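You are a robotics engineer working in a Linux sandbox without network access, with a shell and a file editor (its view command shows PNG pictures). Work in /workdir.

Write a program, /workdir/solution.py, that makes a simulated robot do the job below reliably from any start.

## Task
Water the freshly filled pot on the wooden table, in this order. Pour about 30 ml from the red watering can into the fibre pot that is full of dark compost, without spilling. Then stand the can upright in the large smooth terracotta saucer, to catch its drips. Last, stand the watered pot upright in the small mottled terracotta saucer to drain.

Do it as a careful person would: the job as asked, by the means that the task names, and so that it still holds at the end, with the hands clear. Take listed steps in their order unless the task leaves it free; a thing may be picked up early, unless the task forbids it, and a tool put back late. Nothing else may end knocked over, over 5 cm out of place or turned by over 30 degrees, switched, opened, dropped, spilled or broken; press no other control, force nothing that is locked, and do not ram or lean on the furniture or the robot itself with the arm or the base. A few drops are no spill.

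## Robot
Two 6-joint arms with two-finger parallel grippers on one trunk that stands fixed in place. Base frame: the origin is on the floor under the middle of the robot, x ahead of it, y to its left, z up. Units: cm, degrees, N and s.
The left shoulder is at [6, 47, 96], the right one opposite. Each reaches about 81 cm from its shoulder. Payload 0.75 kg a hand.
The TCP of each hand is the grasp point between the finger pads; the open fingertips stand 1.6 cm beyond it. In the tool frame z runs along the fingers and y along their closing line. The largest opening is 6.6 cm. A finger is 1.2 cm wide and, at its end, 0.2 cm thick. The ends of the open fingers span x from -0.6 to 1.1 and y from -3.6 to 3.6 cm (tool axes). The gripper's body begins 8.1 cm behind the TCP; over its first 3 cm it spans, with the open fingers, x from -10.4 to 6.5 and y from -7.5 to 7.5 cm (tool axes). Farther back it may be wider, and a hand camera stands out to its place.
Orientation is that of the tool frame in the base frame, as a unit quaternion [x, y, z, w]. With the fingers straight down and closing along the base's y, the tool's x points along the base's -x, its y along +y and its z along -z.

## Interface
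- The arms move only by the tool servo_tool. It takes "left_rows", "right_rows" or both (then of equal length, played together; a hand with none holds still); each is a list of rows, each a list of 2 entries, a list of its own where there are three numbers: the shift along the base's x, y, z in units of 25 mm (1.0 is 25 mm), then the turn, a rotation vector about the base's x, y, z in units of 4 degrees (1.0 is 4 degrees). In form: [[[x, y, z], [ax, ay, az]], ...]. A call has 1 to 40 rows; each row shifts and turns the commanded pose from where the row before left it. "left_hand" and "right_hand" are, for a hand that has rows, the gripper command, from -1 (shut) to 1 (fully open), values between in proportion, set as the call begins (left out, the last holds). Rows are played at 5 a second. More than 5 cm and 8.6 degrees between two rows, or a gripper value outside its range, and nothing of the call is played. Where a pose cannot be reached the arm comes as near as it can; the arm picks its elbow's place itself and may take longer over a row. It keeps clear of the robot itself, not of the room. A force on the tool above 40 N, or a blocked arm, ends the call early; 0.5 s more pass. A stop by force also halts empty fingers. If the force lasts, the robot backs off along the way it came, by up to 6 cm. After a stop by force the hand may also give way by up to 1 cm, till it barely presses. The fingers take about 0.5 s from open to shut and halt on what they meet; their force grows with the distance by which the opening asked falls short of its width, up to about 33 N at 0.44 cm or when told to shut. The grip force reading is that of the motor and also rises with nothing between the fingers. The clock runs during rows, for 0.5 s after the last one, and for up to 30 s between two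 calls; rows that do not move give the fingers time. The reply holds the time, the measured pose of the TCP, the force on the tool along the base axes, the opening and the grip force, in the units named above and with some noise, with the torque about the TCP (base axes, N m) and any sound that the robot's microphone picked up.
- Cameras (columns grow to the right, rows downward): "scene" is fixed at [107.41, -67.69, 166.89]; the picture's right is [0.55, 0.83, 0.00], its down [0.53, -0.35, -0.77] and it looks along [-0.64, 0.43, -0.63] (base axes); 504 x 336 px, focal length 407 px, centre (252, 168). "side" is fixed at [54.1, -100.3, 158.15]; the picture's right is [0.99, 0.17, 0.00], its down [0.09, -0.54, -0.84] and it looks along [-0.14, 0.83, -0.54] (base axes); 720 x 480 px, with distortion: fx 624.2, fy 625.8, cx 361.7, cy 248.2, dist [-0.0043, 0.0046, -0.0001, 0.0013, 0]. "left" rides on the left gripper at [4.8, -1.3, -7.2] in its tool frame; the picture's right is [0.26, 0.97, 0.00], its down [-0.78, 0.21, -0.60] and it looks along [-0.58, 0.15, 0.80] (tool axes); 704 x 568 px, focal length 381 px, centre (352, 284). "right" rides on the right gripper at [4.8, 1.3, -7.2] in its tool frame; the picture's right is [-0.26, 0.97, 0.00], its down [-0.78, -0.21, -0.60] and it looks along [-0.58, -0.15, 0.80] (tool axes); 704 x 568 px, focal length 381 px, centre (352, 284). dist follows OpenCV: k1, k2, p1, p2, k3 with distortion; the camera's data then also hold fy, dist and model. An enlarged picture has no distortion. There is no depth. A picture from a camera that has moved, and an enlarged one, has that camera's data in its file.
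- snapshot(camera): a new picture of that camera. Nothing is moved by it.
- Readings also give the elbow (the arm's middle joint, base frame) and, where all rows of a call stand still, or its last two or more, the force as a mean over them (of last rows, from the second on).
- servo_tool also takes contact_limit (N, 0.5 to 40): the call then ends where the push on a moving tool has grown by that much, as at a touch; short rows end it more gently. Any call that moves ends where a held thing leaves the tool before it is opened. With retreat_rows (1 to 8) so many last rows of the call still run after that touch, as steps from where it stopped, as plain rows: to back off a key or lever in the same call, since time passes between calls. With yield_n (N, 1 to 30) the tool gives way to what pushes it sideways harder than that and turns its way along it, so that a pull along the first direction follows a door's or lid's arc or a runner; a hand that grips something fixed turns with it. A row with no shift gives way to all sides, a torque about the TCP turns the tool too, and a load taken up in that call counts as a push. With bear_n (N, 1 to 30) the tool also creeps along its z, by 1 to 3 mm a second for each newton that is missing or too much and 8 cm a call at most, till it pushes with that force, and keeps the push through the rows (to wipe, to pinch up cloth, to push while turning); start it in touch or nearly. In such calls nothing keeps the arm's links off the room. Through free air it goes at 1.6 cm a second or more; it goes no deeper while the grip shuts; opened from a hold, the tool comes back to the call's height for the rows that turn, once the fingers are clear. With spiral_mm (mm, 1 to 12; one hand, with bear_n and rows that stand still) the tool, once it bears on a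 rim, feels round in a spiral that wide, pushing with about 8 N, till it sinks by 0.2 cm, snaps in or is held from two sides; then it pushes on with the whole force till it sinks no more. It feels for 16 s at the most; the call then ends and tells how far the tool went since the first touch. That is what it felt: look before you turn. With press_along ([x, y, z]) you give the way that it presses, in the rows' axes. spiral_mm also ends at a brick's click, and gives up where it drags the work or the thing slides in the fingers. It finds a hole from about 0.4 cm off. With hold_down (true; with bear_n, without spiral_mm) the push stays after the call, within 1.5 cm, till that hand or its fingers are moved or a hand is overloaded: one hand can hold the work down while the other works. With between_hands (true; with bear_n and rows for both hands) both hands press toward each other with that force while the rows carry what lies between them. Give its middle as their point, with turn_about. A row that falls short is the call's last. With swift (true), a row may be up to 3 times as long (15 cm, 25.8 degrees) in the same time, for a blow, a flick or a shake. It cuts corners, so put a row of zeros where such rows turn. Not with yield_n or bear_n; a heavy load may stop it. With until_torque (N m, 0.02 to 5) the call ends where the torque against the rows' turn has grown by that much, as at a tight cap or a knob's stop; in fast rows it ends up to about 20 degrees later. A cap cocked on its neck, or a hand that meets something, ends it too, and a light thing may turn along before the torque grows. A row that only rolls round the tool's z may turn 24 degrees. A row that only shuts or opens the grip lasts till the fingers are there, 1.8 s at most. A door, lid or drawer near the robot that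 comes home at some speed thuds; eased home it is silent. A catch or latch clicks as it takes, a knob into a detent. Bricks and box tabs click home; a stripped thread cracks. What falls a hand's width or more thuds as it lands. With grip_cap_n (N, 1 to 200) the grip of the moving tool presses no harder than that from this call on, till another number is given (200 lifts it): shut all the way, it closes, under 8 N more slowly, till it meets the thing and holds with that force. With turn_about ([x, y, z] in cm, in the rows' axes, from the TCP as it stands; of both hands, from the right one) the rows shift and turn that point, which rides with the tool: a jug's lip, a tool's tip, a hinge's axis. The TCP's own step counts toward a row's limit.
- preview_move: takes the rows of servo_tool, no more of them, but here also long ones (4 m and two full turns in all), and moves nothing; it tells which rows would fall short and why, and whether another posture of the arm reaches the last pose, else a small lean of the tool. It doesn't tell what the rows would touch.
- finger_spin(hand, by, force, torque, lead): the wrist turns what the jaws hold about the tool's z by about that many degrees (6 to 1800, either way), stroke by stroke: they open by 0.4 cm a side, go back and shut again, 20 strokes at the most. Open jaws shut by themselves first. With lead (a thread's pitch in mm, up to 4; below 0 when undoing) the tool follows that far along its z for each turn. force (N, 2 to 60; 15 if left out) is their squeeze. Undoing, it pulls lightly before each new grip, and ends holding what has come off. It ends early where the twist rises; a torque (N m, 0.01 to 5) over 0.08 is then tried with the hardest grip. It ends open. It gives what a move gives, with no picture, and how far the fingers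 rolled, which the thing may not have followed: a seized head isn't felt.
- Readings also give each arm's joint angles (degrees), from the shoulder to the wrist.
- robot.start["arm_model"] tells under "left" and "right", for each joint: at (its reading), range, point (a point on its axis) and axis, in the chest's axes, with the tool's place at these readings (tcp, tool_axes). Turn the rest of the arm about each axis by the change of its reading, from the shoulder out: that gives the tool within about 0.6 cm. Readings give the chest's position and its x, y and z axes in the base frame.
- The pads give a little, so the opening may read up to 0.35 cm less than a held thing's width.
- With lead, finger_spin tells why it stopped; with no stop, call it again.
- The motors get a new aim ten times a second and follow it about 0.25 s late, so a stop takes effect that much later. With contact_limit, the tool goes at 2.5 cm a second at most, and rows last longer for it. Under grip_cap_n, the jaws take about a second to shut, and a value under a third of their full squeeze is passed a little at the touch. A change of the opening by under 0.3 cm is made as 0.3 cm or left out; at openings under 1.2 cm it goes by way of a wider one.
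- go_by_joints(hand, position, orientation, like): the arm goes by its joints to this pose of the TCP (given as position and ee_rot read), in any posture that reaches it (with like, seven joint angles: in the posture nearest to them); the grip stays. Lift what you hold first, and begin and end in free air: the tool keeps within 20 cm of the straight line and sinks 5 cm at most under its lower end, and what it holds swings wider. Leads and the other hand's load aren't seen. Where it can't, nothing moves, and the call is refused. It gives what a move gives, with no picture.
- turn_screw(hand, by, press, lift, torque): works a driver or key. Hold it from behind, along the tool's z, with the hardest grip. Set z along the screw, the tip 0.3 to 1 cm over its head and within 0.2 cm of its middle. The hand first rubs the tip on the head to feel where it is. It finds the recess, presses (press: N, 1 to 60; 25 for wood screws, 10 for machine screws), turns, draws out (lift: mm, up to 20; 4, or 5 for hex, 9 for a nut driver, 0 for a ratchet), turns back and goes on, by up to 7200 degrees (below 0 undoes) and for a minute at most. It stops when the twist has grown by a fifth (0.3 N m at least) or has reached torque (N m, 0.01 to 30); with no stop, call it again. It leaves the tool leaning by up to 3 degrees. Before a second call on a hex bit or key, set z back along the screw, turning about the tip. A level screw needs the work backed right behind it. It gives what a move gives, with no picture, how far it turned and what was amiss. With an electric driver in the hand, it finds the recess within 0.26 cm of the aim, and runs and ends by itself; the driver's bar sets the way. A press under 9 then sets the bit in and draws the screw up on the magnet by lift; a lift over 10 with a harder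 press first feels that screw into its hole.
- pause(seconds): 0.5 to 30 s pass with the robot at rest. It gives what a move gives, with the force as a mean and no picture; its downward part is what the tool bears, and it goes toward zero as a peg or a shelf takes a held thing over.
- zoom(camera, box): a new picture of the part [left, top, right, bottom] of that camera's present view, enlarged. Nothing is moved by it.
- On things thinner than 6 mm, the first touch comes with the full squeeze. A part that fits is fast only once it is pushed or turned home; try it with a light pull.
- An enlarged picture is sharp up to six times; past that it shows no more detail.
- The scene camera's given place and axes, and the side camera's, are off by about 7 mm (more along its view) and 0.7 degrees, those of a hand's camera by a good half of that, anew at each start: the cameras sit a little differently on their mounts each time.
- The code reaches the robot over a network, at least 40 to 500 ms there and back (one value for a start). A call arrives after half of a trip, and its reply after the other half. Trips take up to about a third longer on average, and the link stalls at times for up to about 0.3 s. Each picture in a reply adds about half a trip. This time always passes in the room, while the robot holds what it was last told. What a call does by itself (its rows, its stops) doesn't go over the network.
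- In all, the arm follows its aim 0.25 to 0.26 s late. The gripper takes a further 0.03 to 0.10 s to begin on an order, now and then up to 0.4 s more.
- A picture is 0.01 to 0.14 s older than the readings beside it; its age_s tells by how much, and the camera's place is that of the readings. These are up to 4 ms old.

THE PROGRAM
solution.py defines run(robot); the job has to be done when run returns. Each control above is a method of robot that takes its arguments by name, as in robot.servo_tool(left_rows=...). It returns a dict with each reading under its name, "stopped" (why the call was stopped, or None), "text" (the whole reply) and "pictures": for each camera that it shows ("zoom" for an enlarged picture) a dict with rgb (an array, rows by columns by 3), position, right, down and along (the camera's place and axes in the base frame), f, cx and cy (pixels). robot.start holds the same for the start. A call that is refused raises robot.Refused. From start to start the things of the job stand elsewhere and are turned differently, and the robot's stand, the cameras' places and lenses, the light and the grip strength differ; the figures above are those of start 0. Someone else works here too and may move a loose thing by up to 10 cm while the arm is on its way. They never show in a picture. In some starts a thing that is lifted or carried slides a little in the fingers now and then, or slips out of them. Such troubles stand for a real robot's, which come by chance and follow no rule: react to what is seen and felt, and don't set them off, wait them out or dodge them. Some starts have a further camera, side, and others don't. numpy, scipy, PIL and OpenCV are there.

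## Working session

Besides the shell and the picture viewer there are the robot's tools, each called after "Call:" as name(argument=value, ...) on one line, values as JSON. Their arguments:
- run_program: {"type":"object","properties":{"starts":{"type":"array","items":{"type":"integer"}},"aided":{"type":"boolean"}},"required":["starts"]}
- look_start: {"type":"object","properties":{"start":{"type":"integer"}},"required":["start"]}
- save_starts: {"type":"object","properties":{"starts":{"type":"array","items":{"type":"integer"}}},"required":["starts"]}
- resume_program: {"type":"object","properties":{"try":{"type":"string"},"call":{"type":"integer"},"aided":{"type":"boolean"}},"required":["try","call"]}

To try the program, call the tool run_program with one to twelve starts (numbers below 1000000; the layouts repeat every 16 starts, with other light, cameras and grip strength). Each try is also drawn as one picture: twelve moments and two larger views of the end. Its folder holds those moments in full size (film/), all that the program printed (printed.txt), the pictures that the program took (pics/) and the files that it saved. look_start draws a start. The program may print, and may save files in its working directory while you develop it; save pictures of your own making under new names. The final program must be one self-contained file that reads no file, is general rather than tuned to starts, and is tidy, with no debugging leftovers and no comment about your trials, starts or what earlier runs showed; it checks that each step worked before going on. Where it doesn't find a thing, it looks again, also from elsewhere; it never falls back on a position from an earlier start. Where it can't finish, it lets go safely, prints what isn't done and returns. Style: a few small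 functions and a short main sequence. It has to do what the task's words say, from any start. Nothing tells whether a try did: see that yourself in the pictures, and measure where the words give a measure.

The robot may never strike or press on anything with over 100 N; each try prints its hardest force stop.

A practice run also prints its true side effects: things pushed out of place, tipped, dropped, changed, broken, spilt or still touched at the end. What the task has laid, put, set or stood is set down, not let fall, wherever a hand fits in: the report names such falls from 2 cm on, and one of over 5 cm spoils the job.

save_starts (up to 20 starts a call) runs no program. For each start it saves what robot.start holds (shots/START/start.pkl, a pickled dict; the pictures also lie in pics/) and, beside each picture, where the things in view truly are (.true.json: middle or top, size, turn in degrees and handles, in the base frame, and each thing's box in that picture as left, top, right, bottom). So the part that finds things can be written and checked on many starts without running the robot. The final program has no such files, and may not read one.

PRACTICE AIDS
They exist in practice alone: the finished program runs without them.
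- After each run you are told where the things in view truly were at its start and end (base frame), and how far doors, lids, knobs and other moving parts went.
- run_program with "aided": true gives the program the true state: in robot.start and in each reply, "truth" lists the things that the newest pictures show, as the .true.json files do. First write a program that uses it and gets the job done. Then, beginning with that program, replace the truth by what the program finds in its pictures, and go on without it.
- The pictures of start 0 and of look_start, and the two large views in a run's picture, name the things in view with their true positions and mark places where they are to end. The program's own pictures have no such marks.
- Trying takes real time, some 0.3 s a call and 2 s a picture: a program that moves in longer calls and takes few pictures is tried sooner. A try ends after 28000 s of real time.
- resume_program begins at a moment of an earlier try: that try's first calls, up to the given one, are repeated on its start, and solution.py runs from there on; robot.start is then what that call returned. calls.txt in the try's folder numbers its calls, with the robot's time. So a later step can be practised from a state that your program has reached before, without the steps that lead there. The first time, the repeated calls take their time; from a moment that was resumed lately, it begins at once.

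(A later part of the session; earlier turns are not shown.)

```bash
cd /workdir; cat src/f_job.py
```

```text
# ---------------------------------------------------------------- finding things

class Job:
    """The two arms, where the things stand, and how far the work has come."""

    def __init__(self, robot):
        readings = dict(robot.start)
        self.robot, self.places, self.poured = robot, {}, 0.0
        self.setbacks, self.dice = 0, np.random.default_rng(0)
        self.left, self.right = Arm(robot, 'left', readings), Arm(robot, 'right', readings)
        self.fixed = {camera: View(picture) for camera, picture in robot.start['pictures'].items()
                      if camera not in ('left', 'right')}

    def other(self, arm):
        return self.left if arm is self.right else self.right

    def whim(self):
        """A chance cost, once a step has had setbacks, so that its next plan differs from the last."""
        return self.dice.uniform(0, 0.5 * self.setbacks)

    def most_strain(self):
        """Awkward postures are put up with once the easy ones have failed."""
        return 1.5 + 0.4 * self.setbacks


def around(T, cm):
    return [shift(*cm * side * axis) @ T for axis in np.eye(3) for side in (1, -1)]


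def refit(view, thing, guess, tilt):
    slack = (2, 2, 2, tilt, tilt, 6)
    return fit(view, thing, fit(view, thing, guess, slack)[0], slack)


def best_near(view, thing, guess, tilt):
    return max((refit(view, thing, T, tilt) for T in [guess] + around(guess, 0.6)), key=lambda match: match[1])


def locate(view, thing, guess, tilt=6):
    """The thing's pose in the view, near the guess or as far from it as it may have been moved.

    tilt: how far the guess may well lean.
    """
    best, best_score = None, thing.sure
    slid = slide_onto(view, thing, guess, 11, 3)[0]
    for count, T in enumerate([guess, slid] + around(slid, 2) + around(guess, 2)):
        T, score = refit(view, thing, T, tilt)
        score -= 0.03 * min(distance(T, guess), 3)
        if score > best_score:
            best, best_score = T, score
        if count and best_score > thing.sure + 0.12:
            break
    if best is None:
        raise Setback(f'the {thing.name} does not show where it should')
    return best_near(view, thing, best, tilt)[0]


def track(view, thing, last, tilt=6):
    """The same for a thing that has just been seen, and is most likely still there."""
    still, moved = fit(view, thing, last, (0.25, 0.25, 0.25, 0.5, 0.5, 0.5)), best_near(view, thing, last, tilt)
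    T, score = still if still[1] > moved[1] - 0.05 else moved
    return T if score > thing.sure and distance(T, last) < 1.5 else locate(view, thing, last, tilt)


def enlarged(job, camera, thing, T):
    """A view of that fixed camera that the thing about fills."""
    view = job.fixed[camera]
    middle, size = carry(T, thing.middle), np.array(view.shape[::-1])
    half = size / size[1] * min(view.f * (0.6 * thing.size[0] + 3) / view.depth(middle), size[1] / 2)
    centre = np.clip(view.project(middle), half, size - half)
    box = np.clip(np.r_[centre - half, centre + half], 0, np.r_[size, size])
    return View(job.robot.zoom(camera=camera, box=box.tolist())['pictures']['zoom'])


def fixed_matches(job, thing):
    """The poses and scores of what looks most like the thing to the fixed cameras."""
    slack, found = (3, 3, 0.3, 0.7, 0.7, 20), []
    for camera in job.fixed:
        view = View(job.robot.snapshot(camera=camera)['pictures'][camera])
        found += [(*fit(view, thing, T, slack), camera) for T in guesses(view, thing)]
    found.sort(key=lambda match: -match[1])
    return [fit(enlarged(job, camera, thing, T), thing, T, slack) for T, _, camera in found[:2]]


def hand_matches(job, thing, spot):
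    """The same as seen from above the spot by the nearer free hand, which is then parked again."""
    arm = min((job.left, job.right), key=lambda arm: (arm.hold is not None, abs(arm.shoulder[1] - spot[1])))
    try:
        watch(job, arm, oval(18, 18, TABLE) + [*spot, 0], shift(*spot, TABLE + 15), (-0.3, 0, 1), 0.3)
    except Setback:
        return []
    view = arm.look()
    travel(job, arm, arm.parked)
    return [fit(view, thing, T, (3, 3, 2, 5, 5, 20)) for T in guesses(view, thing)]


def find(job, thing):
    """Looks for the thing, from elsewhere if need be, and notes where it stands.

    One that has been seen and is now hidden keeps its place: a hand's camera checks that before anything touches it.
    """
    last = job.places.get(thing)
    for spot in [None] + (SURVEY if last is None else [last[:2, 3]] * 2):
        matches = fixed_matches(job, thing) if spot is None else hand_matches(job, thing, spot)
        T, score = max(matches, key=lambda match: match[1], default=(None, 0))
        if score > thing.sure + 0.08:
            job.places[thing] = shift(*T[:2, 3], thing.rest) @ turn(z=heading(T) if thing is CAN else 0)
            break
    if thing not in job.places:
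        raise Setback(f'the {thing.name} was not found')
    return job.places[thing]


# ---------------------------------------------------------------- handling things

def travel(job, arm, goal):
    if abs(goal - arm.aim).max() > 1:
        for q in plan_travel(job, arm, goal):
            arm.jump(q)


def watch(job, arm, points, frame, direction, spread, sweep=()):
    """Brings the free arm's camera to a view of the points, clear of the other arm's coming postures."""
    other = job.other(arm)
    keep_off = np.vstack([other.bulk(q) for q in [other.aim, *sweep[::2]]])
    for q in plan_view(job, arm, points, frame, direction, spread, keep_off):
        with contextlib.suppress(Setback):
            return travel(job, arm, q)
    raise Setback(f'the {arm.name} camera has no view of the work')


def load_pose(arm):
    if not arm.holds():
        raise Setback(f'the {arm.grip.thing.name} is not in the hand')
    return arm.pose() @ arm.hold


def close_in(arm, place, grasp):
    """Takes the open hand to the grasp, with a look at each halt; gives the thing's pose by the arm's readings."""
    thing = arm.grip.thing
    seen = locate(arm.look(), thing, place)
    for back, _ in APPROACH[1:] + APPROACH[-1:]:
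        if distance(seen, place) > 7:
            break
        if back < 0:
            arm.fingers(arm.grip.opening)
        arm.move(seen @ grasp @ shift(z=-back))
        seen = track(arm.look(), thing, seen)
        off = distance(arm.pose(), seen @ grasp @ shift(z=-back))
        if off > 1.5 + 0.3 * back:
            break
        if back < 0 and off < 0.6:
            return seen
    raise Setback(f'the {thing.name} has moved')


def pick(job, arm, grip):
    """Takes the thing and lifts it."""
    thing = grip.thing
    place = find(job, thing)
    travel(job, job.other(arm), job.other(arm).parked)
    grasp, q = plan_grasp(job, arm, grip)
    travel(job, arm, q)
    arm.grip = grip
    seen = close_in(arm, place, grasp)
    arm.fingers(-1, grip_cap_n=grip.force)
    arm.hold, arm.origin = inv(arm.pose()) @ seen, seen
    arm.bias = inv(shift(*seen[:2, 3], thing.rest) @ turn(z=heading(seen))) @ seen
    arm.play(arm.line(arm.aim, [shift(z=0.2) @ load_pose(arm)], arm.hold) * 4, weight_share=1)
    arm.move(shift(z=grip.lift) @ seen, arm.hold)
    load_pose(arm)


def let_go(arm):
    """Opens the hand and draws it back from the thing."""
    arm.hold = None
    arm.fingers(arm.grip.opening, grip_cap_n=200)
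    arm.grip = None
    arm.play(arm.line(arm.aim, drawn_back(arm.tool(arm.aim)), step=1.2))
    arm.fingers(1)


def set_down(arm, seat):
    """Lowers the load onto the seat, lets that take its weight, and lets go."""
    arm.play(arm.line(arm.aim, [shift(z=-0.25) @ seat], arm.hold, step=0.25))
    arm.play([arm.aim] * 6, weight_share=0)
    let_go(arm)


def misreading(job, arm):
    """What takes the arm's readings to the room: by the fixed cameras for the can, else by how the load stood."""
    believed, seen = load_pose(arm), []
    for camera in job.fixed if arm.grip.thing is CAN else ():
        with contextlib.suppress(Setback):
            seen.append(locate(enlarged(job, camera, CAN, believed), CAN, believed))
    if not seen:
        return believed @ inv(arm.bias) @ inv(believed)
    return stepped(seen[0], *np.divide(step_between(seen[0], seen[-1]), 2)) @ inv(believed)


class Sighting:
    """Repeated looks from one place at an arm's load and at the thing that it is brought to.

    load, seen and up: the load, the target and the vertical as the watching camera has them;
    offset: what takes the arm's readings to these.
    """

    def __init__(self, job, watcher, arm, target):
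        self.watcher, self.arm, self.target = watcher, arm, target
        self.offset = to_room = misreading(job, arm)
        self.see_load(locate)
        room = self.offset @ inv(to_room)
        self.up, self.seen = room[:3, 2], room @ job.places[target]
        self.see_target(locate)

    def see_load(self, search):
        arm, self.view = self.arm, self.watcher.look()
        if self.watcher is arm:
            arm.hold = pot_in_fingers(self.view, arm.pose(), arm.hold)
            self.load = load_pose(arm)
            self.view.hidden |= grown(self.view.cover(POT.grids, self.load), 9)
        else:
            self.load = search(self.view, arm.grip.thing, self.offset @ load_pose(arm))
        self.offset = self.load @ inv(load_pose(arm))

    def see_target(self, search):
        self.seen = search(self.view, self.target, stood_up(self.seen, self.up), tilt=1.5)

    def look(self):
        self.see_load(track)
        self.see_target(track)

    def aim(self):
        """The target's frame, turned as the load is, where the arm has to take it to be."""
        return inv(self.offset) @ stood_up(pose(self.load[:3, :3], self.seen[:3, 3]), self.up)


def bring(job, arm, goal):
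    """Moves the load a short way to the goal, provided that the other arm is not in the way."""
    if distance(goal, load_pose(arm)) > 11 or clearance(job, arm, arm.line(arm.aim, [goal], arm.hold), [POT]) < 1:
        raise Setback(f'the {arm.grip.thing.name} cannot be brought to its place')
    arm.move(goal, arm.hold, step=0.8)


# ---------------------------------------------------------------- the steps

def line_up(job, sighting, tilt):
    """Brings the can to rest at this tilt with its lip over the pot."""
    for _ in range(6):
        goal, can = sighting.aim() @ pouring(tilt), load_pose(job.right)
        off = distance(goal @ shift(*CAN_LIP), can @ shift(*CAN_LIP))
        if off < 0.6 and np.linalg.norm(step_between(goal, can)[1]) < 2:
            return
        bring(job, job.right, shift(z=0.8 if off > 2 else 0) @ goal)
        sighting.look()
    raise Setback('the spout does not come to rest over the pot')


def steady_volume(sighting):
    """The ml in the can, from looks that agree."""
    volumes = []
    while len(volumes) < 2 or len(volumes) < 5 and abs(volumes[-1] - volumes[-2]) > 1.2:
        sighting.look()
        volumes.append(water_volume(sighting.view, sighting.load, sighting.up))
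    return np.median(volumes)


def burst(arm, pot, rest, tilt, seconds):
    """Tilts the can from rest, holds it there and tilts it back, all in one call."""
    tilts = [*np.linspace(rest, tilt, 7), *[tilt] * round(seconds * 5), *np.linspace(tilt, rest, 6)[1:]]
    path = [arm.line(arm.aim, [pot @ pouring(angle)], arm.hold)[-1] for angle in tilts]
    arm.play(path + path[-1:] * 3)


def dose(job, sighting):
    """Pours in bursts, reading the waterline after each, till the pot has had its share."""
    head, rate = 1.0, 6.0
    rest = tilt_for(water_volume(sighting.view, sighting.load, sighting.up), 0) - 6
    line_up(job, sighting, rest)
    volume = steady_volume(sighting)
    for _ in range(15):
        if job.poured > DOSE - DOSE_SLACK or head > 2.5:
            break
        line_up(job, sighting, rest)
        seconds = np.clip(min(DOSE - job.poured, 13) / rate - 0.4, 0, 3)
        before, expected = job.poured, rate * (seconds + 0.4)
        job.poured += expected
        burst(job.right, sighting.aim(), rest, tilt_for(volume, head), seconds)
        left = steady_volume(sighting)
        flowed, volume = volume - left, left
        job.poured = before + flowed
        if flowed < 0.3 * expected:
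            head += 0.3
        elif flowed > 4:
            rate = flowed / (seconds + 0.4)
    if job.poured < DOSE - DOSE_SLACK:
        raise Setback('the water does not flow')


def survey(job):
    for thing in (CAN, POT, LARGE_SAUCER, SMALL_SAUCER):
        find(job, thing)


def water_pot(job):
    arm, watcher = job.right, job.left
    if job.poured > DOSE - DOSE_SLACK:
        return
    if arm.hold is None:
        pick(job, arm, CAN_GRIP)
    find(job, POT)
    _, pot, path = plan_pour(job, arm, arm.aim, arm.hold)
    arm.play(path)
    arm.move(pot @ shift(z=2) @ pouring(POUR_TILTS[0]) @ arm.bias, arm.hold)
    resting = pot @ pouring(POUR_TILTS[1])
    points = np.vstack([carry(resting, [*oval(3.7, 2.6, CAN_MOUTH, 8), CAN_LIP, [9, 0, 5.6], [0, 4, 1], [0, -4, 1]]),
                        carry(pot, oval(3, 3, POT_TOP, 4))])
    sweep = arm.line(arm.aim, [pot @ pouring(tilt) @ arm.bias for tilt in POUR_TILTS], arm.hold)
    watch(job, watcher, points, resting @ shift(z=CAN_MOUTH), (0.08, 0.53, 1), (0.1, 0.03, 0), sweep)
    sighting = Sighting(job, watcher, arm, POT)
    line_up(job, sighting, POUR_TILTS[0])
    with contextlib.suppress(Setback):
        watcher.move(sighting.offset @ sighting.aim() @ inv(pot) @ watcher.tool(watcher.aim))
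    dose(job, Sighting(job, watcher, arm, POT))


def floor(saucer):
    return shift(z=SAUCER_FLOOR * saucer.middle[2])


def carry_to(job, arm, grip, saucer, short):
    """Carries the thing to the saucer; gives its pose when stood there, and the arm's postures yet to come."""
    if arm.hold is None:
        pick(job, arm, grip)
    seat, path, sweep = plan_seat(job, arm, (find(job, saucer) @ floor(saucer))[:3, 3], short)
    arm.play(path)
    return seat, sweep


def stand(job, sighting):
    """Sets the load down in the sighted saucer and sees that it stands there."""
    thing, saucer = sighting.arm.grip.thing, sighting.target
    seat = sighting.aim() @ floor(saucer)
    set_down(sighting.arm, seat)
    job.places[thing] = job.places[saucer] @ floor(saucer) @ turn(z=heading(seat))
    view = sighting.watcher.look()
    ground = track(view, saucer, sighting.seen, tilt=1.5) @ floor(saucer)
    stands = inv(ground) @ track(view, thing, sighting.offset @ seat)
    if lean(stands) > 8 or np.linalg.norm(stands[:3, 3]) > 2.8:
        raise Setback(f'the {thing.name} does not stand well in the {saucer.name}')


def stand_can(job):
    """The can fits its saucer closely, so the other hand watches it all the way down."""
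    arm, watcher, saucer = job.right, job.left, LARGE_SAUCER
    seat, sweep = carry_to(job, arm, CAN_GRIP, saucer, 0)
    ahead = unit(watcher.shoulder - seat[:3, 3]) @ seat[:3, 0]
    points = np.vstack([carry(seat, CAN.balls[:, :3]), carry(job.places[saucer], saucer.balls[:, :3])])
    watch(job, watcher, points, seat @ shift(z=4), (0.6 * ahead, 0.8, 0.9), (0.2, 0.05, 0.2), sweep)
    sighting, height = Sighting(job, watcher, arm, saucer), 3.5
    for _ in range(7):
        seat = sighting.aim() @ floor(saucer)
        off = np.linalg.norm((inv(seat) @ load_pose(arm))[:2, 3])
        if height == 1 and off < 0.35:
            return stand(job, sighting)
        height = 1 if off < 0.7 else 3.5
        bring(job, arm, seat @ shift(z=height))
        sighting.look()
    raise Setback(f'the {CAN.name} does not come to rest over the {saucer.name}')


def stand_pot(job):
    """The fingers hide the pot from the other hand, so its own hand sights the saucer past it."""
    arm, saucer = job.left, SMALL_SAUCER
    carry_to(job, arm, POT_GRIP, saucer, 6 + (0, -1.5, 1.5)[job.setbacks % 3])
    sighting = Sighting(job, arm, arm, saucer)
    bring(job, arm, hovering(arm, sighting.aim() @ floor(saucer), 6.5))
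    sighting.look()
    bring(job, arm, sighting.aim() @ floor(saucer) @ shift(z=2.5))
    stand(job, sighting)


def withdraw(job):
    """Brings a load upright and clear of the table, and the free hands out of the way."""
    job.left.call(job.robot.pause, seconds=0.5)
    for arm in (job.left, job.right):
        if arm.holds():
            T = arm.tool(arm.aim) @ arm.hold
            level = shift(*T[:2, 3], arm.grip.thing.rest + arm.grip.lift) @ turn(z=heading(T)) @ arm.bias
            arm.move(level, arm.hold)
        elif arm.grip:
            let_go(arm)
    for arm in (job.left, job.right):
        if arm.hold is None:
            travel(job, arm, arm.parked)


def go_back(job):
    """Withdraws, and brings a load back over the place it was taken from, where it hides nothing."""
    withdraw(job)
    for arm in (job.left, job.right):
        if arm.holds():
            centre = job.places[POT if arm.grip.thing is CAN else CAN][:3, 3]
            over = shift(z=arm.grip.lift) @ arm.origin
            arm.play(arm.line(arm.aim, arc(load_pose(arm), over, centre), arm.hold))
            arm.move(over, arm.hold)


def put_back(job):
    """Stands a load where it was taken from, and clears the hands."""
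    go_back(job)
    for arm in (job.left, job.right):
        if arm.holds():
            set_down(arm, arm.origin)
    withdraw(job)


def attempt(job, step):
    """Tries the step a few times, now and then with a fresh grasp; tells why it failed, or None."""
    for job.setbacks in range(7):
        try:
            return step(job)
        except Setback as setback:
            trouble = setback
            print(f'Setback: {trouble}.')
            with contextlib.suppress(Setback):
                (put_back if job.setbacks in (2, 4) else go_back)(job)
    return trouble


def run(robot):
    job = Job(robot)
    steps = [('finding the things', survey),
             ('watering the pot', water_pot),
             ('standing the can in the large saucer', stand_can),
             ('standing the pot in the small saucer', stand_pot)]
    for number, (_, step) in enumerate(steps):
        trouble = attempt(job, step)
        attempt(job, put_back if trouble else withdraw)
        if trouble:
            print(f'Not done, as {trouble}: ' + ', '.join(name for name, _ in steps[number:]) + '.')
            return
    print(f'Done: {job.poured:.0f} ml poured, and the can and the pot stand in their saucers.')
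```

```bash
cd /workdir; cat dev/pours.py dev/after.py dev/dbg.py; python3 dev/pours.py '035*'; grep -E "burst|steady" runs/035_start194/log.txt runs/035_start200/log.txt
```

```text
import re,sys,glob,numpy as np
for r in sorted(sum((glob.glob('runs/'+p) for p in sys.argv[1:]),[]),key=lambda r:(int(r.split('start')[1])%16,r)):
    try: L=open(r+'/log.txt').read().split('\n')
    except OSError: continue
    g=next((l for l in L if 'plan_grasp' in l),''); w=next((l for l in L if ' watch ' in l),'')
    V=[(float(m[1]),float(m[2]),float(m[3])) for l in L for m in [re.search(r'V (\S+) tilt (\S+).*slope (\S+)',l)] if m]
    S=[float(m[1]) for l in L for m in [re.search(r'steady_volume (\S+) lip',l)] if m]
    B=[m[1] for l in L for m in [re.search(r'burst rest \S+ tilt (\S+)',l)] if m]
    i=[k for k,l in enumerate(L) if 'steady_volume' in l and 'lip' in l]
    if not i: continue
    c=[(float(m[1]),int(m[2])) for l in L[i[0]:i[-1]] for m in [re.search(r'waterin.*\] (\S+)/\d+ off \S+ d (\d+)',l)] if m]
    print('%2d'%(int(r.split('start')[1])%16),r[5:].replace('_start',' ').ljust(8),re.search(r'ypr \[(.*?)\]',g)[1].ljust(18),re.search(r'watch (\[.*?\])',w)[1].ljust(38),re.search(r'eye (.*)',w)[1].ljust(17),'sc %.2f d %d'%tuple(np.mean(c,0)),'V0 %.0f'%V[0][0],'S',np.round(S[:6]).astype(int),'sl %.1f'%np.median([v[2] for v in V]),B[:3])
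"""Crop around the pot in the last picture of the pour."""
import sys, glob, re, pickle, cv2, numpy as np
ims=[]
for d in sorted(glob.glob('runs/'+sys.argv[1])):
    try: L=open(d+'/log.txt').read().split('\n')
    except Exception: continue
    idx=[i for i,l in enumerate(L) if ' water_volume V' in l]
    if not idx: continue
    m=re.search(r'see#(\d+) filled\s+\[(.*?)\]',L[idx[-1]-1]); n=int(m[1]); p=np.array(m[2].split(),float)+[0,0,2]
    im=cv2.imread(f'{d}/v{n:03d}_raw.png'); c=pickle.load(open(f'{d}/v{n:03d}.pkl','rb'))
    A=np.array([c['right'],c['down'],c['along']]); q=A@(p-np.array(c['position'])); u=q[:2]/q[2]*c['f']+[c['cx'],c['cy']]
    r=int(c['f']*11/q[2]); cr=cv2.getRectSubPix(im,(2*r,2*r),tuple(map(float,u))); cr=cv2.resize(cr,(380,380),interpolation=cv2.INTER_CUBIC)
    cv2.putText(cr,d[5:],(3,14),0,.5,(0,255,255)); ims.append(cr)
while len(ims)%4: ims.append(np.zeros_like(ims[0]))
cv2.imwrite('my/a.png',np.vstack([np.hstack(ims[i:i+4]) for i in range(0,len(ims),4)]))


# ---- development logging
import pickle, time, traceback
np.set_printoptions(suppress=True, linewidth=200, precision=2)
_N = [0]; _J = []
_print = print
def print(*a, **k):
    with open('log.txt', 'a') as f: _print(*a, file=f)
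    if str(a[0]).startswith(('Setback', 'Done', 'Not done')): _print(_now(), *a)
def _show(T): return f"{T[:3,3].round(2)} ypr {Rotation.from_matrix(T[:3,:3]).as_euler('ZYX',degrees=True).round(1)}"
def _now(): return '%6.1f' % _J[-1].left.readings['time'] if _J else ''
def _wrap(name, after, owner=None):
    f = getattr(owner, name) if owner else globals()[name]
    def g(*a, **k):
        try: r = f(*a, **k)
        except Setback as e:
            if name not in ('line',): print(_now(), name, 'FAILS', e)
            raise
        t = after(r, *a, **k)
        if t: print(_now(), name, t)
        return r
    setattr(owner, name, g) if owner else globals().__setitem__(name, g)
_wrap('__init__', lambda r, job, robot: _J.append(job), Job)
_last = {}
_fit = fit
def fit(view, thing, guess, slack):
    T, sc = _fit(view, thing, guess, slack)
    if sc >= max(_last.setdefault('all', []), default=0): _last.update(T=T, sc=sc)
    _last['all'].append(round(float(sc), 2)); return T, sc
_V = View.__init__
def _vinit(self, picture):
    _V(self, picture); self.n = _N[0]; _N[0] += 1
    self.raw = picture
View.__init__ = _vinit
_LOG = []; _DEPTH = [0]
def _logged(_f, tag):
  def g(view, thing, guess, *a, **k):
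    if not _DEPTH[0]: _last['all'] = []
    _DEPTH[0] += 1
    try:
        _last['T'] = _f(view, thing, guess, *a, **k); return _last['T']
    finally:
      _DEPTH[0] -= 1
      if not _DEPTH[0]:
        T = _last.get('T', guess); print(_now(), f'  see#{view.n} {thing.name[:7]}', _show(T), '%.2f/%d' % (_fit(view, thing, T, (.01,) * 6)[1], len(_last['all'])), 'off %.1f d %.0f' % (distance(T, guess), view.depth(T[:3, 3])), tag)
        _LOG.append((view.n, thing.name, guess, T, view.eye)); pickle.dump(_LOG, open('log.pkl', 'wb'))
        if not hasattr(view, 'im'):
            view.im = np.array(view.raw['rgb'])[..., ::-1].copy()
            cv2.imwrite(f'v{view.n:03d}_raw.png', view.im); cv2.imwrite(f'v{view.n:03d}_hid.png', np.uint8(view.hidden) * 255); pickle.dump({k: v for k, v in view.raw.items() if k != 'rgb'}, open(f'v{view.n:03d}.pkl', 'wb'))
        try:
            for where, layer in contours(view, thing, T):
                X, o = where(T); u, n = on_picture(view, X, o); d, ok = edge_offsets(layer, u, n, 3)
                for p, good in zip(u, ok & (abs(d) < 1.5)): cv2.circle(view.im, tuple(int(c) for c in np.clip(p - .5, -99, 999).round()), 1, (255, 255, 0) if good else (255, 0, 255), -1)
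        except Exception: pass
        cv2.imwrite(f'v{view.n:03d}.jpg', view.im)
  return g
locate = _logged(locate, 'L'); track = _logged(track, 'T')
_wrap('pot_in_fingers', lambda r, view, tool, hold: f'{_show(r @ inv(hold))} lean {lean(r, -UP):.0f}')
_find = find
def find(job, thing):
    _last['all'] = []; r = _find(job, thing); print(_now(), 'find', thing.name, r[:2, 3], '%.0f' % heading(r), _last['all']); return r
_wrap('plan_grasp', lambda r, job, arm, grip: f'{_show(r[0])} q {r[1].round()}')
_wrap('plan_seat', lambda r, *a: f'{_show(r[0])} q {r[1][-1].round()}')
_wrap('watch', lambda r, job, arm, pts, frame, *a: f'{arm.aim.round()} eye {carry(inv(frame), (arm.pose() @ arm.camera)[:3, 3]).round()}')
_wrap('pick', lambda r, job, arm, grip: f"width {arm.read('grip_width')} force {arm.read('grasp_force')} tool in thing {_show(inv(arm.hold))} bias {_show(arm.bias)} mount {arm.mount_error} {arm.mount_score:.2f}")
_wrap('misreading', lambda r, job, arm: f'{_show(inv(load_pose(arm)) @ r @ load_pose(arm))} bias {_show(inv(arm.bias))}')
def _wv(r, view, can, up):
    e = carry(inv(can), view.eye) - [0, 0, 11.1]; X = waterline(view, can); h = X @ (up @ can[:3, :3]); k = abs(h - np.median(h)) < .25
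    return f'V {r:.1f} tilt {lean(can, up):.1f} lat {np.degrees(np.arctan2(e[1], e[2])):.0f} fwd {np.degrees(np.arctan2(e[0], e[2])):.0f} n {k.sum()}/{len(X)} x {X[k,0].min():.1f}..{X[k,0].max():.1f} slope {np.degrees(np.polyfit(X[k,0], h[k], 1)[0]):.1f}'
_wrap('water_volume', _wv)
_wrap('steady_volume', lambda r, s: f'{r:.1f} lip {carry(inv(s.aim()) @ load_pose(s.arm), CAN_LIP)}')
_wrap('burst', lambda r, arm, pot, rest, tilt, sec: f'rest {rest:.1f} tilt {tilt:.1f} s {sec:.2f} poured~ {_J[-1].poured:.1f}')
_wrap('bring', lambda r, job, arm, goal: f'err {np.concatenate(step_between(goal, load_pose(arm)))} width {arm.read("grip_width")}')
_wrap('set_down', lambda r, arm, seat: _show(seat))
_wrap('aim', lambda r, s, *a: None if s.target is POT else 'load in target ' + _show(inv(r) @ load_pose(s.arm)), Sighting)
_play = Arm.play
def _plog(self, path, *a, **k):
    try: _play(self, path, *a, **k)
    finally:
        with open('arm.txt', 'a') as f: _print(_now(), self.name[0], len(path), 'q', self.aim.round(1), 'e', self.aim - self.joints(), 'way', self.way.astype(int), 'trim', self.trim, 'xyz', (self.pose() - self.tool(self.aim))[:3, 3], 'fk', (self.pose() - self.tool(self.joints()))[:3, 3], 'w', self.read('grip_width'), 'F', self.read('force'), k, file=f)
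Arm.play = _plog
ONLY = '@ONLY@'
if 'noside' in ONLY:
    _init = Job.__init__
    def _noside(job, robot): _init(job, robot); job.fixed.pop('side', None)
    Job.__init__ = _noside
if 'blind' in ONLY:
    def fixed_matches(job, thing): return []
if 'pot' in ONLY:
    def water_pot(job): pass
    def stand_can(job): pass
if 'miss' in ONLY:
    _pouring = pouring
    def pouring(tilt):
        key = tuple(np.round((_J[-1].places[POT][:2, 3] - [48.7, 0.4]) / 5).astype(int).tolist())
        return shift(*{(2, 1): (-12, 0), (0, 2): (0, 6.5), (1, 1): (0, 0), (1, 0): (1.5, 0), (2, 2): (-3, 0)}.get(key, (0, 0))) @ _pouring(tilt)
    _B = [0]
    def burst(arm, pot, rest, tilt, seconds):
        tilts = [*np.linspace(rest, tilt, 7), *[tilt] * 3]
        arm.play([arm.line(arm.aim, [pot @ pouring(angle)], arm.hold)[-1] for angle in tilts])
        job = _J[-1]; _B[0] += 1
        for cam in ('left', 'side'):
            if cam == 'left': im = job.robot.snapshot(camera=cam)['pictures'][cam]['rgb']
            else: im = enlarged(job, cam, SMALL_SAUCER, job.places[POT] @ shift(z=5)).raw['rgb']
            cv2.imwrite(f'stream{_B[0]}_{cam}.png', np.array(im)[..., ::-1])
        path = [arm.line(arm.aim, [pot @ pouring(angle)], arm.hold)[-1] for angle in np.linspace(tilt, rest, 6)[1:]]
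        arm.play(path + path[-1:] * 3); print(_now(), 'burst', tilt)
    def stand_can(job): put_back(job)
    def stand_pot(job): pass
if 'cal' in ONLY:
    _pouring = pouring; _wp = water_pot
    def pouring(tilt): return shift(-14, 0) @ _pouring(tilt)
    def water_pot(job):
        key = tuple(np.round((job.places[POT][:2, 3] - [48.7, 0.4]) / 5).astype(int).tolist())
        globals()['DOSE'] = 30; _print('dose', DOSE)
        _wp(job)
    def stand_can(job): put_back(job)
    def stand_pot(job): pass
if 'moved' in ONLY:
    _find2 = find; _MV = collections.Counter()
    def find(job, thing):
        r = _find2(job, thing); _MV[thing] += 1
        if _MV[thing] == 2 or thing is POT and job.poured > 20 and not _MV['late']:
            _MV['late'] += thing is POT and job.poured > 20
            g = np.random.default_rng(int(abs(r[0, 3]) * 1000) + _N[0]); a, d = g.uniform(0, 6.28), g.uniform(3, 10)
            job.places[thing] = shift(d * np.cos(a), d * np.sin(a)) @ r; _print(_now(), 'fake move', thing.name, '%.1f %.1f' % (-d * np.cos(a), -d * np.sin(a))); print(_now(), 'fake move', thing.name)
        return job.places[thing]
_run = run
def run(robot):
    t = time.process_time()
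    try: _run(robot)
    except Exception: traceback.print_exc(file=__import__('sys').stdout)
    print(_now(), 'cpu %.0f' % (time.process_time() - t), 'views', _N[0])
 0 035 192  -180.   16.  -90.  [ -40.   14.   68.  -22.   43. -113.]  [ 8. 15. 29.]     sc 0.90 d 41 V0 255 S [256 256 251 242 235 229] sl 0.1 ['33.6', '34.5', '34.6']
 1 035 193    0. -16. -90.     [-20.  10.  77. -55. 100. -52.]        [ 1. 13. 24.]     sc 0.95 d 36 V0 260 S [260 259 253 244 236 230] sl -0.5 ['33.4', '34.3', '34.6']
 2 035 194  -180.   16.  -90.  [ -58.   23.   54.   13.   46. -154.]  [ 8. 15. 29.]     sc 0.88 d 41 V0 257 S [253 250 241 232 216] sl 0.5 ['33.7', '34.7', '35.0']
 5 035 197    0. -16. -90.     [-36.  21.  44.   1.  90. 137.]        [ 3. 15. 27.]     sc 0.95 d 39 V0 262 S [265 265 258 246 236] sl 0.8 ['33.3', '34.1', '34.4']
 6 035 198    0. -16. -90.     [-42.  22.  51.   0.  63. 152.]        [ 1. 14. 26.]     sc 0.95 d 37 V0 265 S [265 266 261 250 239 237] sl 0.3 ['33.3', '34.1', '34.3']
 8 035 200  180.  16.  90.     [-30.  19.  58. -30.  76. -90.]        [-7.  3. 22.]     sc 0.95 d 36 V0 262 S [269 241 233] sl 6.7 ['33.1', '34.1']
 9 035 201  -180.   16.  -90.  [ -58.   21.   59.   18.   34. -151.]  [ 9. 18. 32.]     sc 0.84 d 46 V0 262 S [256 256 250 238 228] sl 0.3 ['33.6', '34.5', '34.7']
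11 035 203  -180.   16.  -90.  [-38. -11. 104. -57.  33. -76.]        [10. 16. 31.]     sc 0.89 d 42 V0 255 S [254 251 241 230 222] sl 0.7 ['33.7', '34.7', '35.0']
12 035 188    0. -16. -90.     [-22.  25.  55. -55.  92. -71.]        [ 2. 13. 24.]     sc 0.96 d 33 V0 261 S [262 261 254 245 234] sl 0.3 ['33.4', '34.3', '34.5']
13 035 189    0. -16. -90.     [-30.  19.  58. -30.  76. -90.]        [-7.  3. 22.]     sc 0.95 d 36 V0 259 S [260 260 257 245 232 230] sl 0.6 ['33.4', '34.3', '35.3']
14 035 190    0. -16. -90.     [-36.  23.  51. -11.  65. 156.]        [ 1. 14. 24.]     sc 0.95 d 37 V0 262 S [264 264 257 246 234] sl 0.6 ['33.3', '34.2', '34.4']
15 035 191  -180.   16.  -90.  [ -63.   21.   56. -131.  -48.  -26.]  [ 8. 17. 34.]     sc 0.86 d 49 V0 261 S [260 256 252 245 236 228] sl -0.2 ['33.5', '34.5', '34.6']
runs/035_start194/log.txt:  82.7 steady_volume 252.8 lip [-2.4   0.16 10.14]
runs/035_start194/log.txt:  95.7 burst rest 24.7 tilt 33.7 s 1.77 poured~ 13.0
runs/035_start194/log.txt:  95.7 steady_volume 250.4 lip [-2.32 -0.19 10.63]
runs/035_start194/log.txt: 109.6 burst rest 24.7 tilt 34.7 s 1.77 poured~ 15.5
runs/035_start194/log.txt: 109.6 steady_volume 241.1 lip [-2.28  0.06 10.37]
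runs/035_start194/log.txt: 126.1 burst rest 24.7 tilt 35.0 s 2.63 poured~ 24.7
runs/035_start194/log.txt: 126.1 steady_volume 231.9 lip [-2.14  0.08 10.1 ]
runs/035_start194/log.txt: 139.1 burst rest 24.7 tilt 35.3 s 2.59 poured~ 30.0
runs/035_start194/log.txt: 139.1 steady_volume 215.9 lip [-2.22 -0.09 10.25]
runs/035_start200/log.txt: 113.6 steady_volume 269.1 lip [-1.83 -0.31  9.86]
runs/035_start200/log.txt: 131.4 burst rest 24.5 tilt 33.1 s 1.77 poured~ 13.0
runs/035_start200/log.txt: 131.4 steady_volume 241.4 lip [-2.65  0.06 10.71]
runs/035_start200/log.txt: 143.6 burst rest 24.5 tilt 34.1 s 0.00 poured~ 32.8
runs/035_start200/log.txt: 143.6 steady_volume 233.1 lip [-2.8   0.18 10.76]
```

```bash
cd /workdir; ls runs/035_start200 | head -30; cat runs/035_start200/printed.txt; cat runs/035_start200/log.txt | cut -c1-220
```

```text
arm.txt
calls.txt
film
film.png
log.pkl
log.txt
pics
printed.txt
solution.py
v017.jpg
v017.pkl
v017_hid.png
v017_raw.png
v018.jpg
v018.pkl
v018_hid.png
v018_raw.png
v019.jpg
v019.pkl
v019_hid.png
v019_raw.png
v020.jpg
v020.pkl
v020_hid.png
v020_raw.png
v024.jpg
v024.pkl
v024_hid.png
v024_raw.png
v025.jpg
 312.1 Done: 36 ml poured, and the can and the pot stand in their saucers.
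   0.0 find watering can [ 52.3  -15.95] -90 [0.9, 0.43, 0.45, 0.93, 0.35]
   0.0 find filled pot [48.9  10.64] 0 [0.65, 0.15, 0.1, 0.67, 0.0]
   8.5 watch [-30.  19.  58. -30.  76. -90.] eye [-7.  3. 22.]
  13.1 find large saucer [40.67 -8.18] 0 [1.0, 0.19]
  21.8 watch [ -38.    9.   71.    2.   57. -145.] eye [-6.  3. 24.]
  27.9 find small saucer [56.02 28.98] 0 [1.0, 0.25]
  32.0 find watering can [ 52.31 -15.96] -90 [0.9, 0.44, 0.45, 0.93, 0.28]
  32.0 plan_grasp [-2.9  0.  15.8] ypr [180.  16.  90.] q [ 70.  17. 116.  76. -76.  29.]
  45.0   see#17 waterin [ 51.82 -14.94  83.94] ypr [-88.2   1.8  -2.3] 0.90/18 off 1.5 d 21 L
  49.1   see#18 waterin [ 51.77 -15.12  84.03] ypr [-88.4   1.8  -2.5] 0.90/15 off 0.2 d 18 T
  52.3   see#19 waterin [ 51.8  -15.18  84.17] ypr [-88.3   1.8  -2.4] 0.97/15 off 0.1 d 15 T
  58.8   see#20 waterin [ 51.84 -15.32  84.41] ypr [-88.4   1.9  -2.3] 0.92/15 off 0.3 d 11 T
  69.0 pick width 0.8 force 21.9 tool in thing [-3.2   0.31 15.74] ypr [-179.9   16.6   89.9] bias [ 0.    0.   -0.59] ypr [ 0.   1.9 -2.3] mount [ 0.2   0.33 -0.2 ] 0.72
  69.0 find filled pot [48.9  10.64] 0 [0.66, 0.0, 0.66, 0.0]
  88.3 watch [-34.  -1.  76.   1.  74. 147.] eye [ 1. 14. 26.]
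  88.3   see#24 waterin [24.91 16.1  93.82] ypr [-2.2 20.2  2.1] 0.67/28 off 2.7 d 105 L
  88.3 misreading [-0.02 -0.02  0.59] ypr [-0.1 -1.9  2.3] bias [-0.02 -0.02  0.59] ypr [-0.1 -1.9  2.3]
  88.3   see#25 waterin [25.92 17.39 91.91] ypr [-2.8 16.7  6. ] 0.91/18 off 3.0 d 36 L
  88.3   see#25 filled  [49.95 12.04 87.5 ] ypr [-0.3 -3.2  3.5] 0.84/18 off 5.2 d 37 L
  97.0 bring err [-0.16 -0.03 -0.08  0.05  0.07  0.46] width 0.74
  97.0   see#26 waterin [27.06 13.11 92.87] ypr [-2.4 17.1  5.1] 0.93/15 off 0.6 d 36 T
  97.0   see#26 filled  [49.95 12.02 87.55] ypr [-5.9 -3.2  3.7] 0.75/15 off 0.1 d 37 T
 100.7 bring err [-0.18 -0.1  -0.12 -0.33  0.28  0.32] width 0.74
 100.7   see#27 waterin [27.64 12.95 91.88] ypr [-2.3 17.2  4.9] 0.91/15 off 0.1 d 37 T
 100.7   see#27 filled  [49.89 12.01 87.5 ] ypr [-10.6  -2.2   4.1] 0.74/15 off 0.1 d 37 T
 104.7   see#28 waterin [26.71 11.69 93.75] ypr [-1.4 20.8  0.9] 0.66/28 off 2.7 d 103 L
 104.7 misreading [-0.02 -0.02  0.59] ypr [-0.1 -1.9  2.3] bias [-0.02 -0.02  0.59] ypr [-0.1 -1.9  2.3]
 104.7   see#29 waterin [27.83 12.78 91.91] ypr [-2.2 17.4  4.3] 0.94/18 off 2.9 d 38 L
 104.7   see#29 filled  [50.09 11.89 87.96] ypr [-0.2 -3.4  2.1] 0.72/42 off 5.5 d 39 L
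 104.7 water_volume V 262.1 tilt 15.1 lat 28 fwd 12 n 65/78 x -3.7..0.9 slope 6.5
 113.6 bring err [-0.11  0.08 -0.05 -0.07 -0.13  0.41] width 0.74
 113.6   see#30 waterin [26.59 13.04 93.63] ypr [-0.9 26.4  5.4] 0.95/15 off 0.2 d 37 T
 113.6   see#30 filled  [49.64 12.21 88.16] ypr [-1.1  1.7  5.4] 0.60/15 off 0.6 d 38 T
 113.6   see#31 waterin [26.68 13.09 93.68] ypr [-0.9 26.3  5.6] 0.94/15 off 0.1 d 37 T
 113.6   see#31 filled  [49.32 12.49 88.78] ypr [-0.4  3.6  6.4] 0.62/15 off 0.7 d 38 T
 113.6 water_volume V 269.2 tilt 24.1 lat 29 fwd 4 n 65/91 x -2.9..1.3 slope 6.7
 113.6   see#32 waterin [26.73 13.1  93.69] ypr [-0.9 26.2  5.6] 0.96/15 off 0.1 d 37 T
 113.6   see#32 filled  [49.44 12.38 88.73] ypr [-0.5  2.2  4.9] 0.62/15 off 0.2 d 38 T
 113.6 water_volume V 269.0 tilt 24.0 lat 29 fwd 4 n 67/92 x -3.0..1.3 slope 6.7
 113.6 steady_volume 269.1 lip [-1.83 -0.31  9.86]
 123.0 bring err [ 0.05  0.03 -0.01  0.04  0.09  0.2 ] width 0.74
 123.0   see#33 waterin [26.08 13.39 94.14] ypr [-1.  27.   4.7] 0.94/15 off 0.2 d 36 T
 123.0   see#33 filled  [49.48 12.33 88.64] ypr [-0.5  2.1  4.9] 0.67/15 off 0.1 d 38 T
 131.4 burst rest 24.5 tilt 33.1 s 1.77 poured~ 13.0
 131.4   see#34 waterin [26.12 13.11 94.25] ypr [-1.  26.7  4.7] 0.96/15 off 0.1 d 36 T
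 131.4   see#34 filled  [49.54 12.24 88.4 ] ypr [-0.5  2.   4.8] 0.66/15 off 0.3 d 38 T
 131.4 water_volume V 246.3 tilt 24.5 lat 28 fwd 5 n 66/92 x -3.0..1.6 slope 6.6
 131.4   see#35 waterin [26.09 13.06 94.27] ypr [-0.9 26.7  4.7] 0.96/15 off 0.1 d 36 T
 131.4   see#35 filled  [49.58 12.19 88.28] ypr [-0.5  2.   4.9] 0.62/15 off 0.1 d 38 T
 131.4 water_volume V 241.4 tilt 24.5 lat 28 fwd 5 n 69/92 x -3.0..1.4 slope 6.5
 131.4   see#36 waterin [26.05 13.04 94.31] ypr [-1.  26.8  4.7] 0.97/15 off 0.1 d 36 T
 131.4   see#36 filled  [49.59 12.18 88.25] ypr [-0.5  2.   4.9] 0.61/15 off 0.0 d 38 T
 131.4 water_volume V 240.9 tilt 24.5 lat 28 fwd 5 n 66/92 x -3.0..1.3 slope 6.8
 131.4 steady_volume 241.4 lip [-2.65  0.06 10.71]
 143.6 burst rest 24.5 tilt 34.1 s 0.00 poured~ 32.8
 143.6   see#37 waterin [26.37 12.9  93.86] ypr [-1.  26.9  4.6] 0.92/15 off 0.1 d 37 T
 143.6   see#37 filled  [50.03 11.85 87.71] ypr [-4.1 -1.9  3.2] 0.73/15 off 0.8 d 39 T
 143.6 water_volume V 239.2 tilt 24.7 lat 28 fwd 4 n 64/91 x -2.9..1.6 slope 6.7
 143.6   see#38 waterin [26.31 12.86 93.84] ypr [-1.  26.9  4.6] 0.93/15 off 0.1 d 37 T
 143.6   see#38 filled  [50.04 11.81 87.69] ypr [-7.5 -1.6  3.2] 0.69/15 off 0.0 d 39 T
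 143.6 water_volume V 233.1 tilt 24.7 lat 28 fwd 4 n 66/92 x -2.9..1.5 slope 6.2
 143.6   see#39 waterin [26.27 12.82 93.87] ypr [-1.  26.9  4.6] 0.95/15 off 0.1 d 37 T
 143.6   see#39 filled  [49.97 11.87 87.7 ] ypr [-10.3  -0.6   3.8] 0.63/15 off 0.1 d 39 T
 143.6 water_volume V 232.6 tilt 24.7 lat 28 fwd 4 n 67/92 x -3.1..1.3 slope 6.7
 143.6 steady_volume 233.1 lip [-2.8   0.18 10.76]
 172.0 watch [ -65.    8.   54. -165.  -73.   14.] eye [-11.  12.  33.]
 180.6 find large saucer [40.59 -6.47] 0 [0.98, 0.67]
 180.6 plan_seat [40.59 -6.47 85.8 ] ypr [5.9 0.  0. ] q [ 32.  18. 105. -77. -67. 130.]
 192.1 watch [-42.   2.  84. -31.  72. -16.] eye [-11.  23.  28.]
 192.1   see#42 waterin [38.35 -5.94 90.76] ypr [13.2  6.  -1. ] 0.69/42 off 2.6 d 94 L
 192.1 misreading [-2.1   0.82  1.2 ] ypr [7.4 3.3 1.2] bias [-0.02 -0.02  0.59] ypr [-0.1 -1.9  2.3]
 192.1   see#43 waterin [39.13 -6.03 89.3 ] ypr [11.3  1.9 -0.2] 0.96/18 off 1.7 d 35 L
 192.1   see#43 large s [40.31 -9.1  84.4 ] ypr [-3.1 -4.6  1. ] 1.00/18 off 3.1 d 41 L
 192.1 aim load in target [-0.2   3.31  4.88] ypr [-0.1  6.  -1. ]
 199.1 bring err [-0.35 -0.08 -0.03 -0.34  0.67  0.12] width 0.74
 199.1   see#44 waterin [39.35 -9.35 88.7 ] ypr [11.5 -3.4  0.3] 0.98/15 off 0.3 d 38 T
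 199.1   see#44 large s [40.24 -9.04 84.4 ] ypr [-3.1 -4.   1.7] 1.00/15 off 0.1 d 41 T
 199.1 aim load in target [-0.62 -0.06  4.35] ypr [-0.   0.7 -0.5]
 205.0 bring err [-0.25 -0.1  -0.21 -0.05  0.42  0.45] width 0.74
 205.0   see#45 waterin [40.06 -9.32 86.02] ypr [11.8 -3.6  0.9] 0.98/15 off 0.2 d 40 T
 205.0   see#45 large s [40.23 -9.03 84.37] ypr [-3.1 -3.9  1.8] 1.00/15 off 0.0 d 41 T
 205.0 aim load in target [-0.1  -0.22  1.66] ypr [0.  0.4 0.2]
 205.0 aim load in target [-0.1  -0.22  1.66] ypr [0.  0.4 0.2]
 219.5 set_down [41.38 -9.75 85.43] ypr [ 6.9 -3.6 -1.5]
 219.5   see#46 large s [40.22 -9.05 84.36] ypr [-3.1 -4.   1.8] 1.00/15 off 0.0 d 41 T
 219.5   see#46 waterin [40.15 -9.27 85.35] ypr [12.5 -4.   0.7] 0.98/15 off 0.3 d 40 T
 232.7 find filled pot [48.91 10.64] 0 [0.7, 0.19, 0.08, 0.68, 0.16]
 232.7 plan_grasp [-0.3  0.   3.6] ypr [180.  48. 180.] q [-64.  12.  97.  52.  59. -88.]
 238.2   see#50 filled  [48.66  8.67 87.8 ] ypr [-0.  -3.7  1.7] 0.75/18 off 2.4 d 20 L
 241.8   see#51 filled  [48.69  8.58 87.57] ypr [ 0.  -3.5  1.9] 0.65/15 off 0.3 d 17 T
 245.3   see#52 filled  [48.6   8.7  87.34] ypr [ 0.  -3.   1.9] 0.78/15 off 0.3 d 14 T
 251.4   see#53 filled  [48.44  8.96 87.07] ypr [ 0.  -2.9  1.6] 0.86/15 off 0.4 d 9 T
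 260.2 pick width 4.99 force 5.8 tool in thing [ 0.11 -0.36  3.75] ypr [179.6  48.4 179.6] bias [0.   0.   0.57] ypr [-0.  -2.9  1.6] mount [0.   0.15 0.22] 1.00
 264.9 watch [39. 14. 88. 50. 49. 23.] eye [-21. -38.  11.]
 274.7 watch [ 35.  23.  62.  61.  47. 120.] eye [ -7. -36.  25.]
 280.4 find small saucer [51.28 28.35] 0 [0.0, 0.0, 1.0]
 280.4 plan_seat [51.28 28.35 85.6 ] ypr [15.  0.  0.] q [ -46.   10.  116.   67.   49. -104.]
 283.9 misreading [-0.03 -0.02 -0.57] ypr [-0.1  2.9 -1.6] bias [-0.03 -0.02 -0.57] ypr [-0.1  2.9 -1.6]
 283.9 pot_in_fingers [-0.18 -0.2   0.33] ypr [-0.   2.9 -0. ] lean 51
 283.9   see#58 small s [53.66 26.24 85.89] ypr [ 1.  -0.6  2.1] 1.00/18 off 3.2 d 17 L
 283.9 aim load in target [-7.52  2.38  5.27] ypr [-0.   2.8 -0.1]
 287.2 bring err [-0.09  0.    0.1  -0.13  0.04  0.19] width 4.99
 287.2 pot_in_fingers [-0.09  0.07  0.13] ypr [-0.   1.6  0. ] lean 53
 287.2   see#59 small s [54.   26.38 85.91] ypr [ 1.  -1.9  2.4] 0.92/15 off 0.4 d 16 T
 287.2 aim load in target [-6.64  0.06  5.82] ypr [-0.   1.7 -0.1]
 291.1 bring err [-0.08 -0.08  0.06 -0.04  0.14 -0.1 ] width 4.99
 291.1 aim load in target [-0.09 -0.05  3.17] ypr [-0.1  0.1 -0. ]
 304.6 set_down [53.97 26.36 86.51] ypr [15.3 -2.9  1.6]
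 304.6   see#60 small s [54.16 26.23 86.14] ypr [ 1.  -1.6  2.4] 0.76/15 off 0.3 d 19 T
 304.6   see#60 filled  [54.47 25.98 86.54] ypr [15.3 -2.5  1.8] 0.65/15 off 0.6 d 19 T
Done: 36 ml poured, and the can and the pot stand in their saucers.
 312.1 cpu 91 views 61
```

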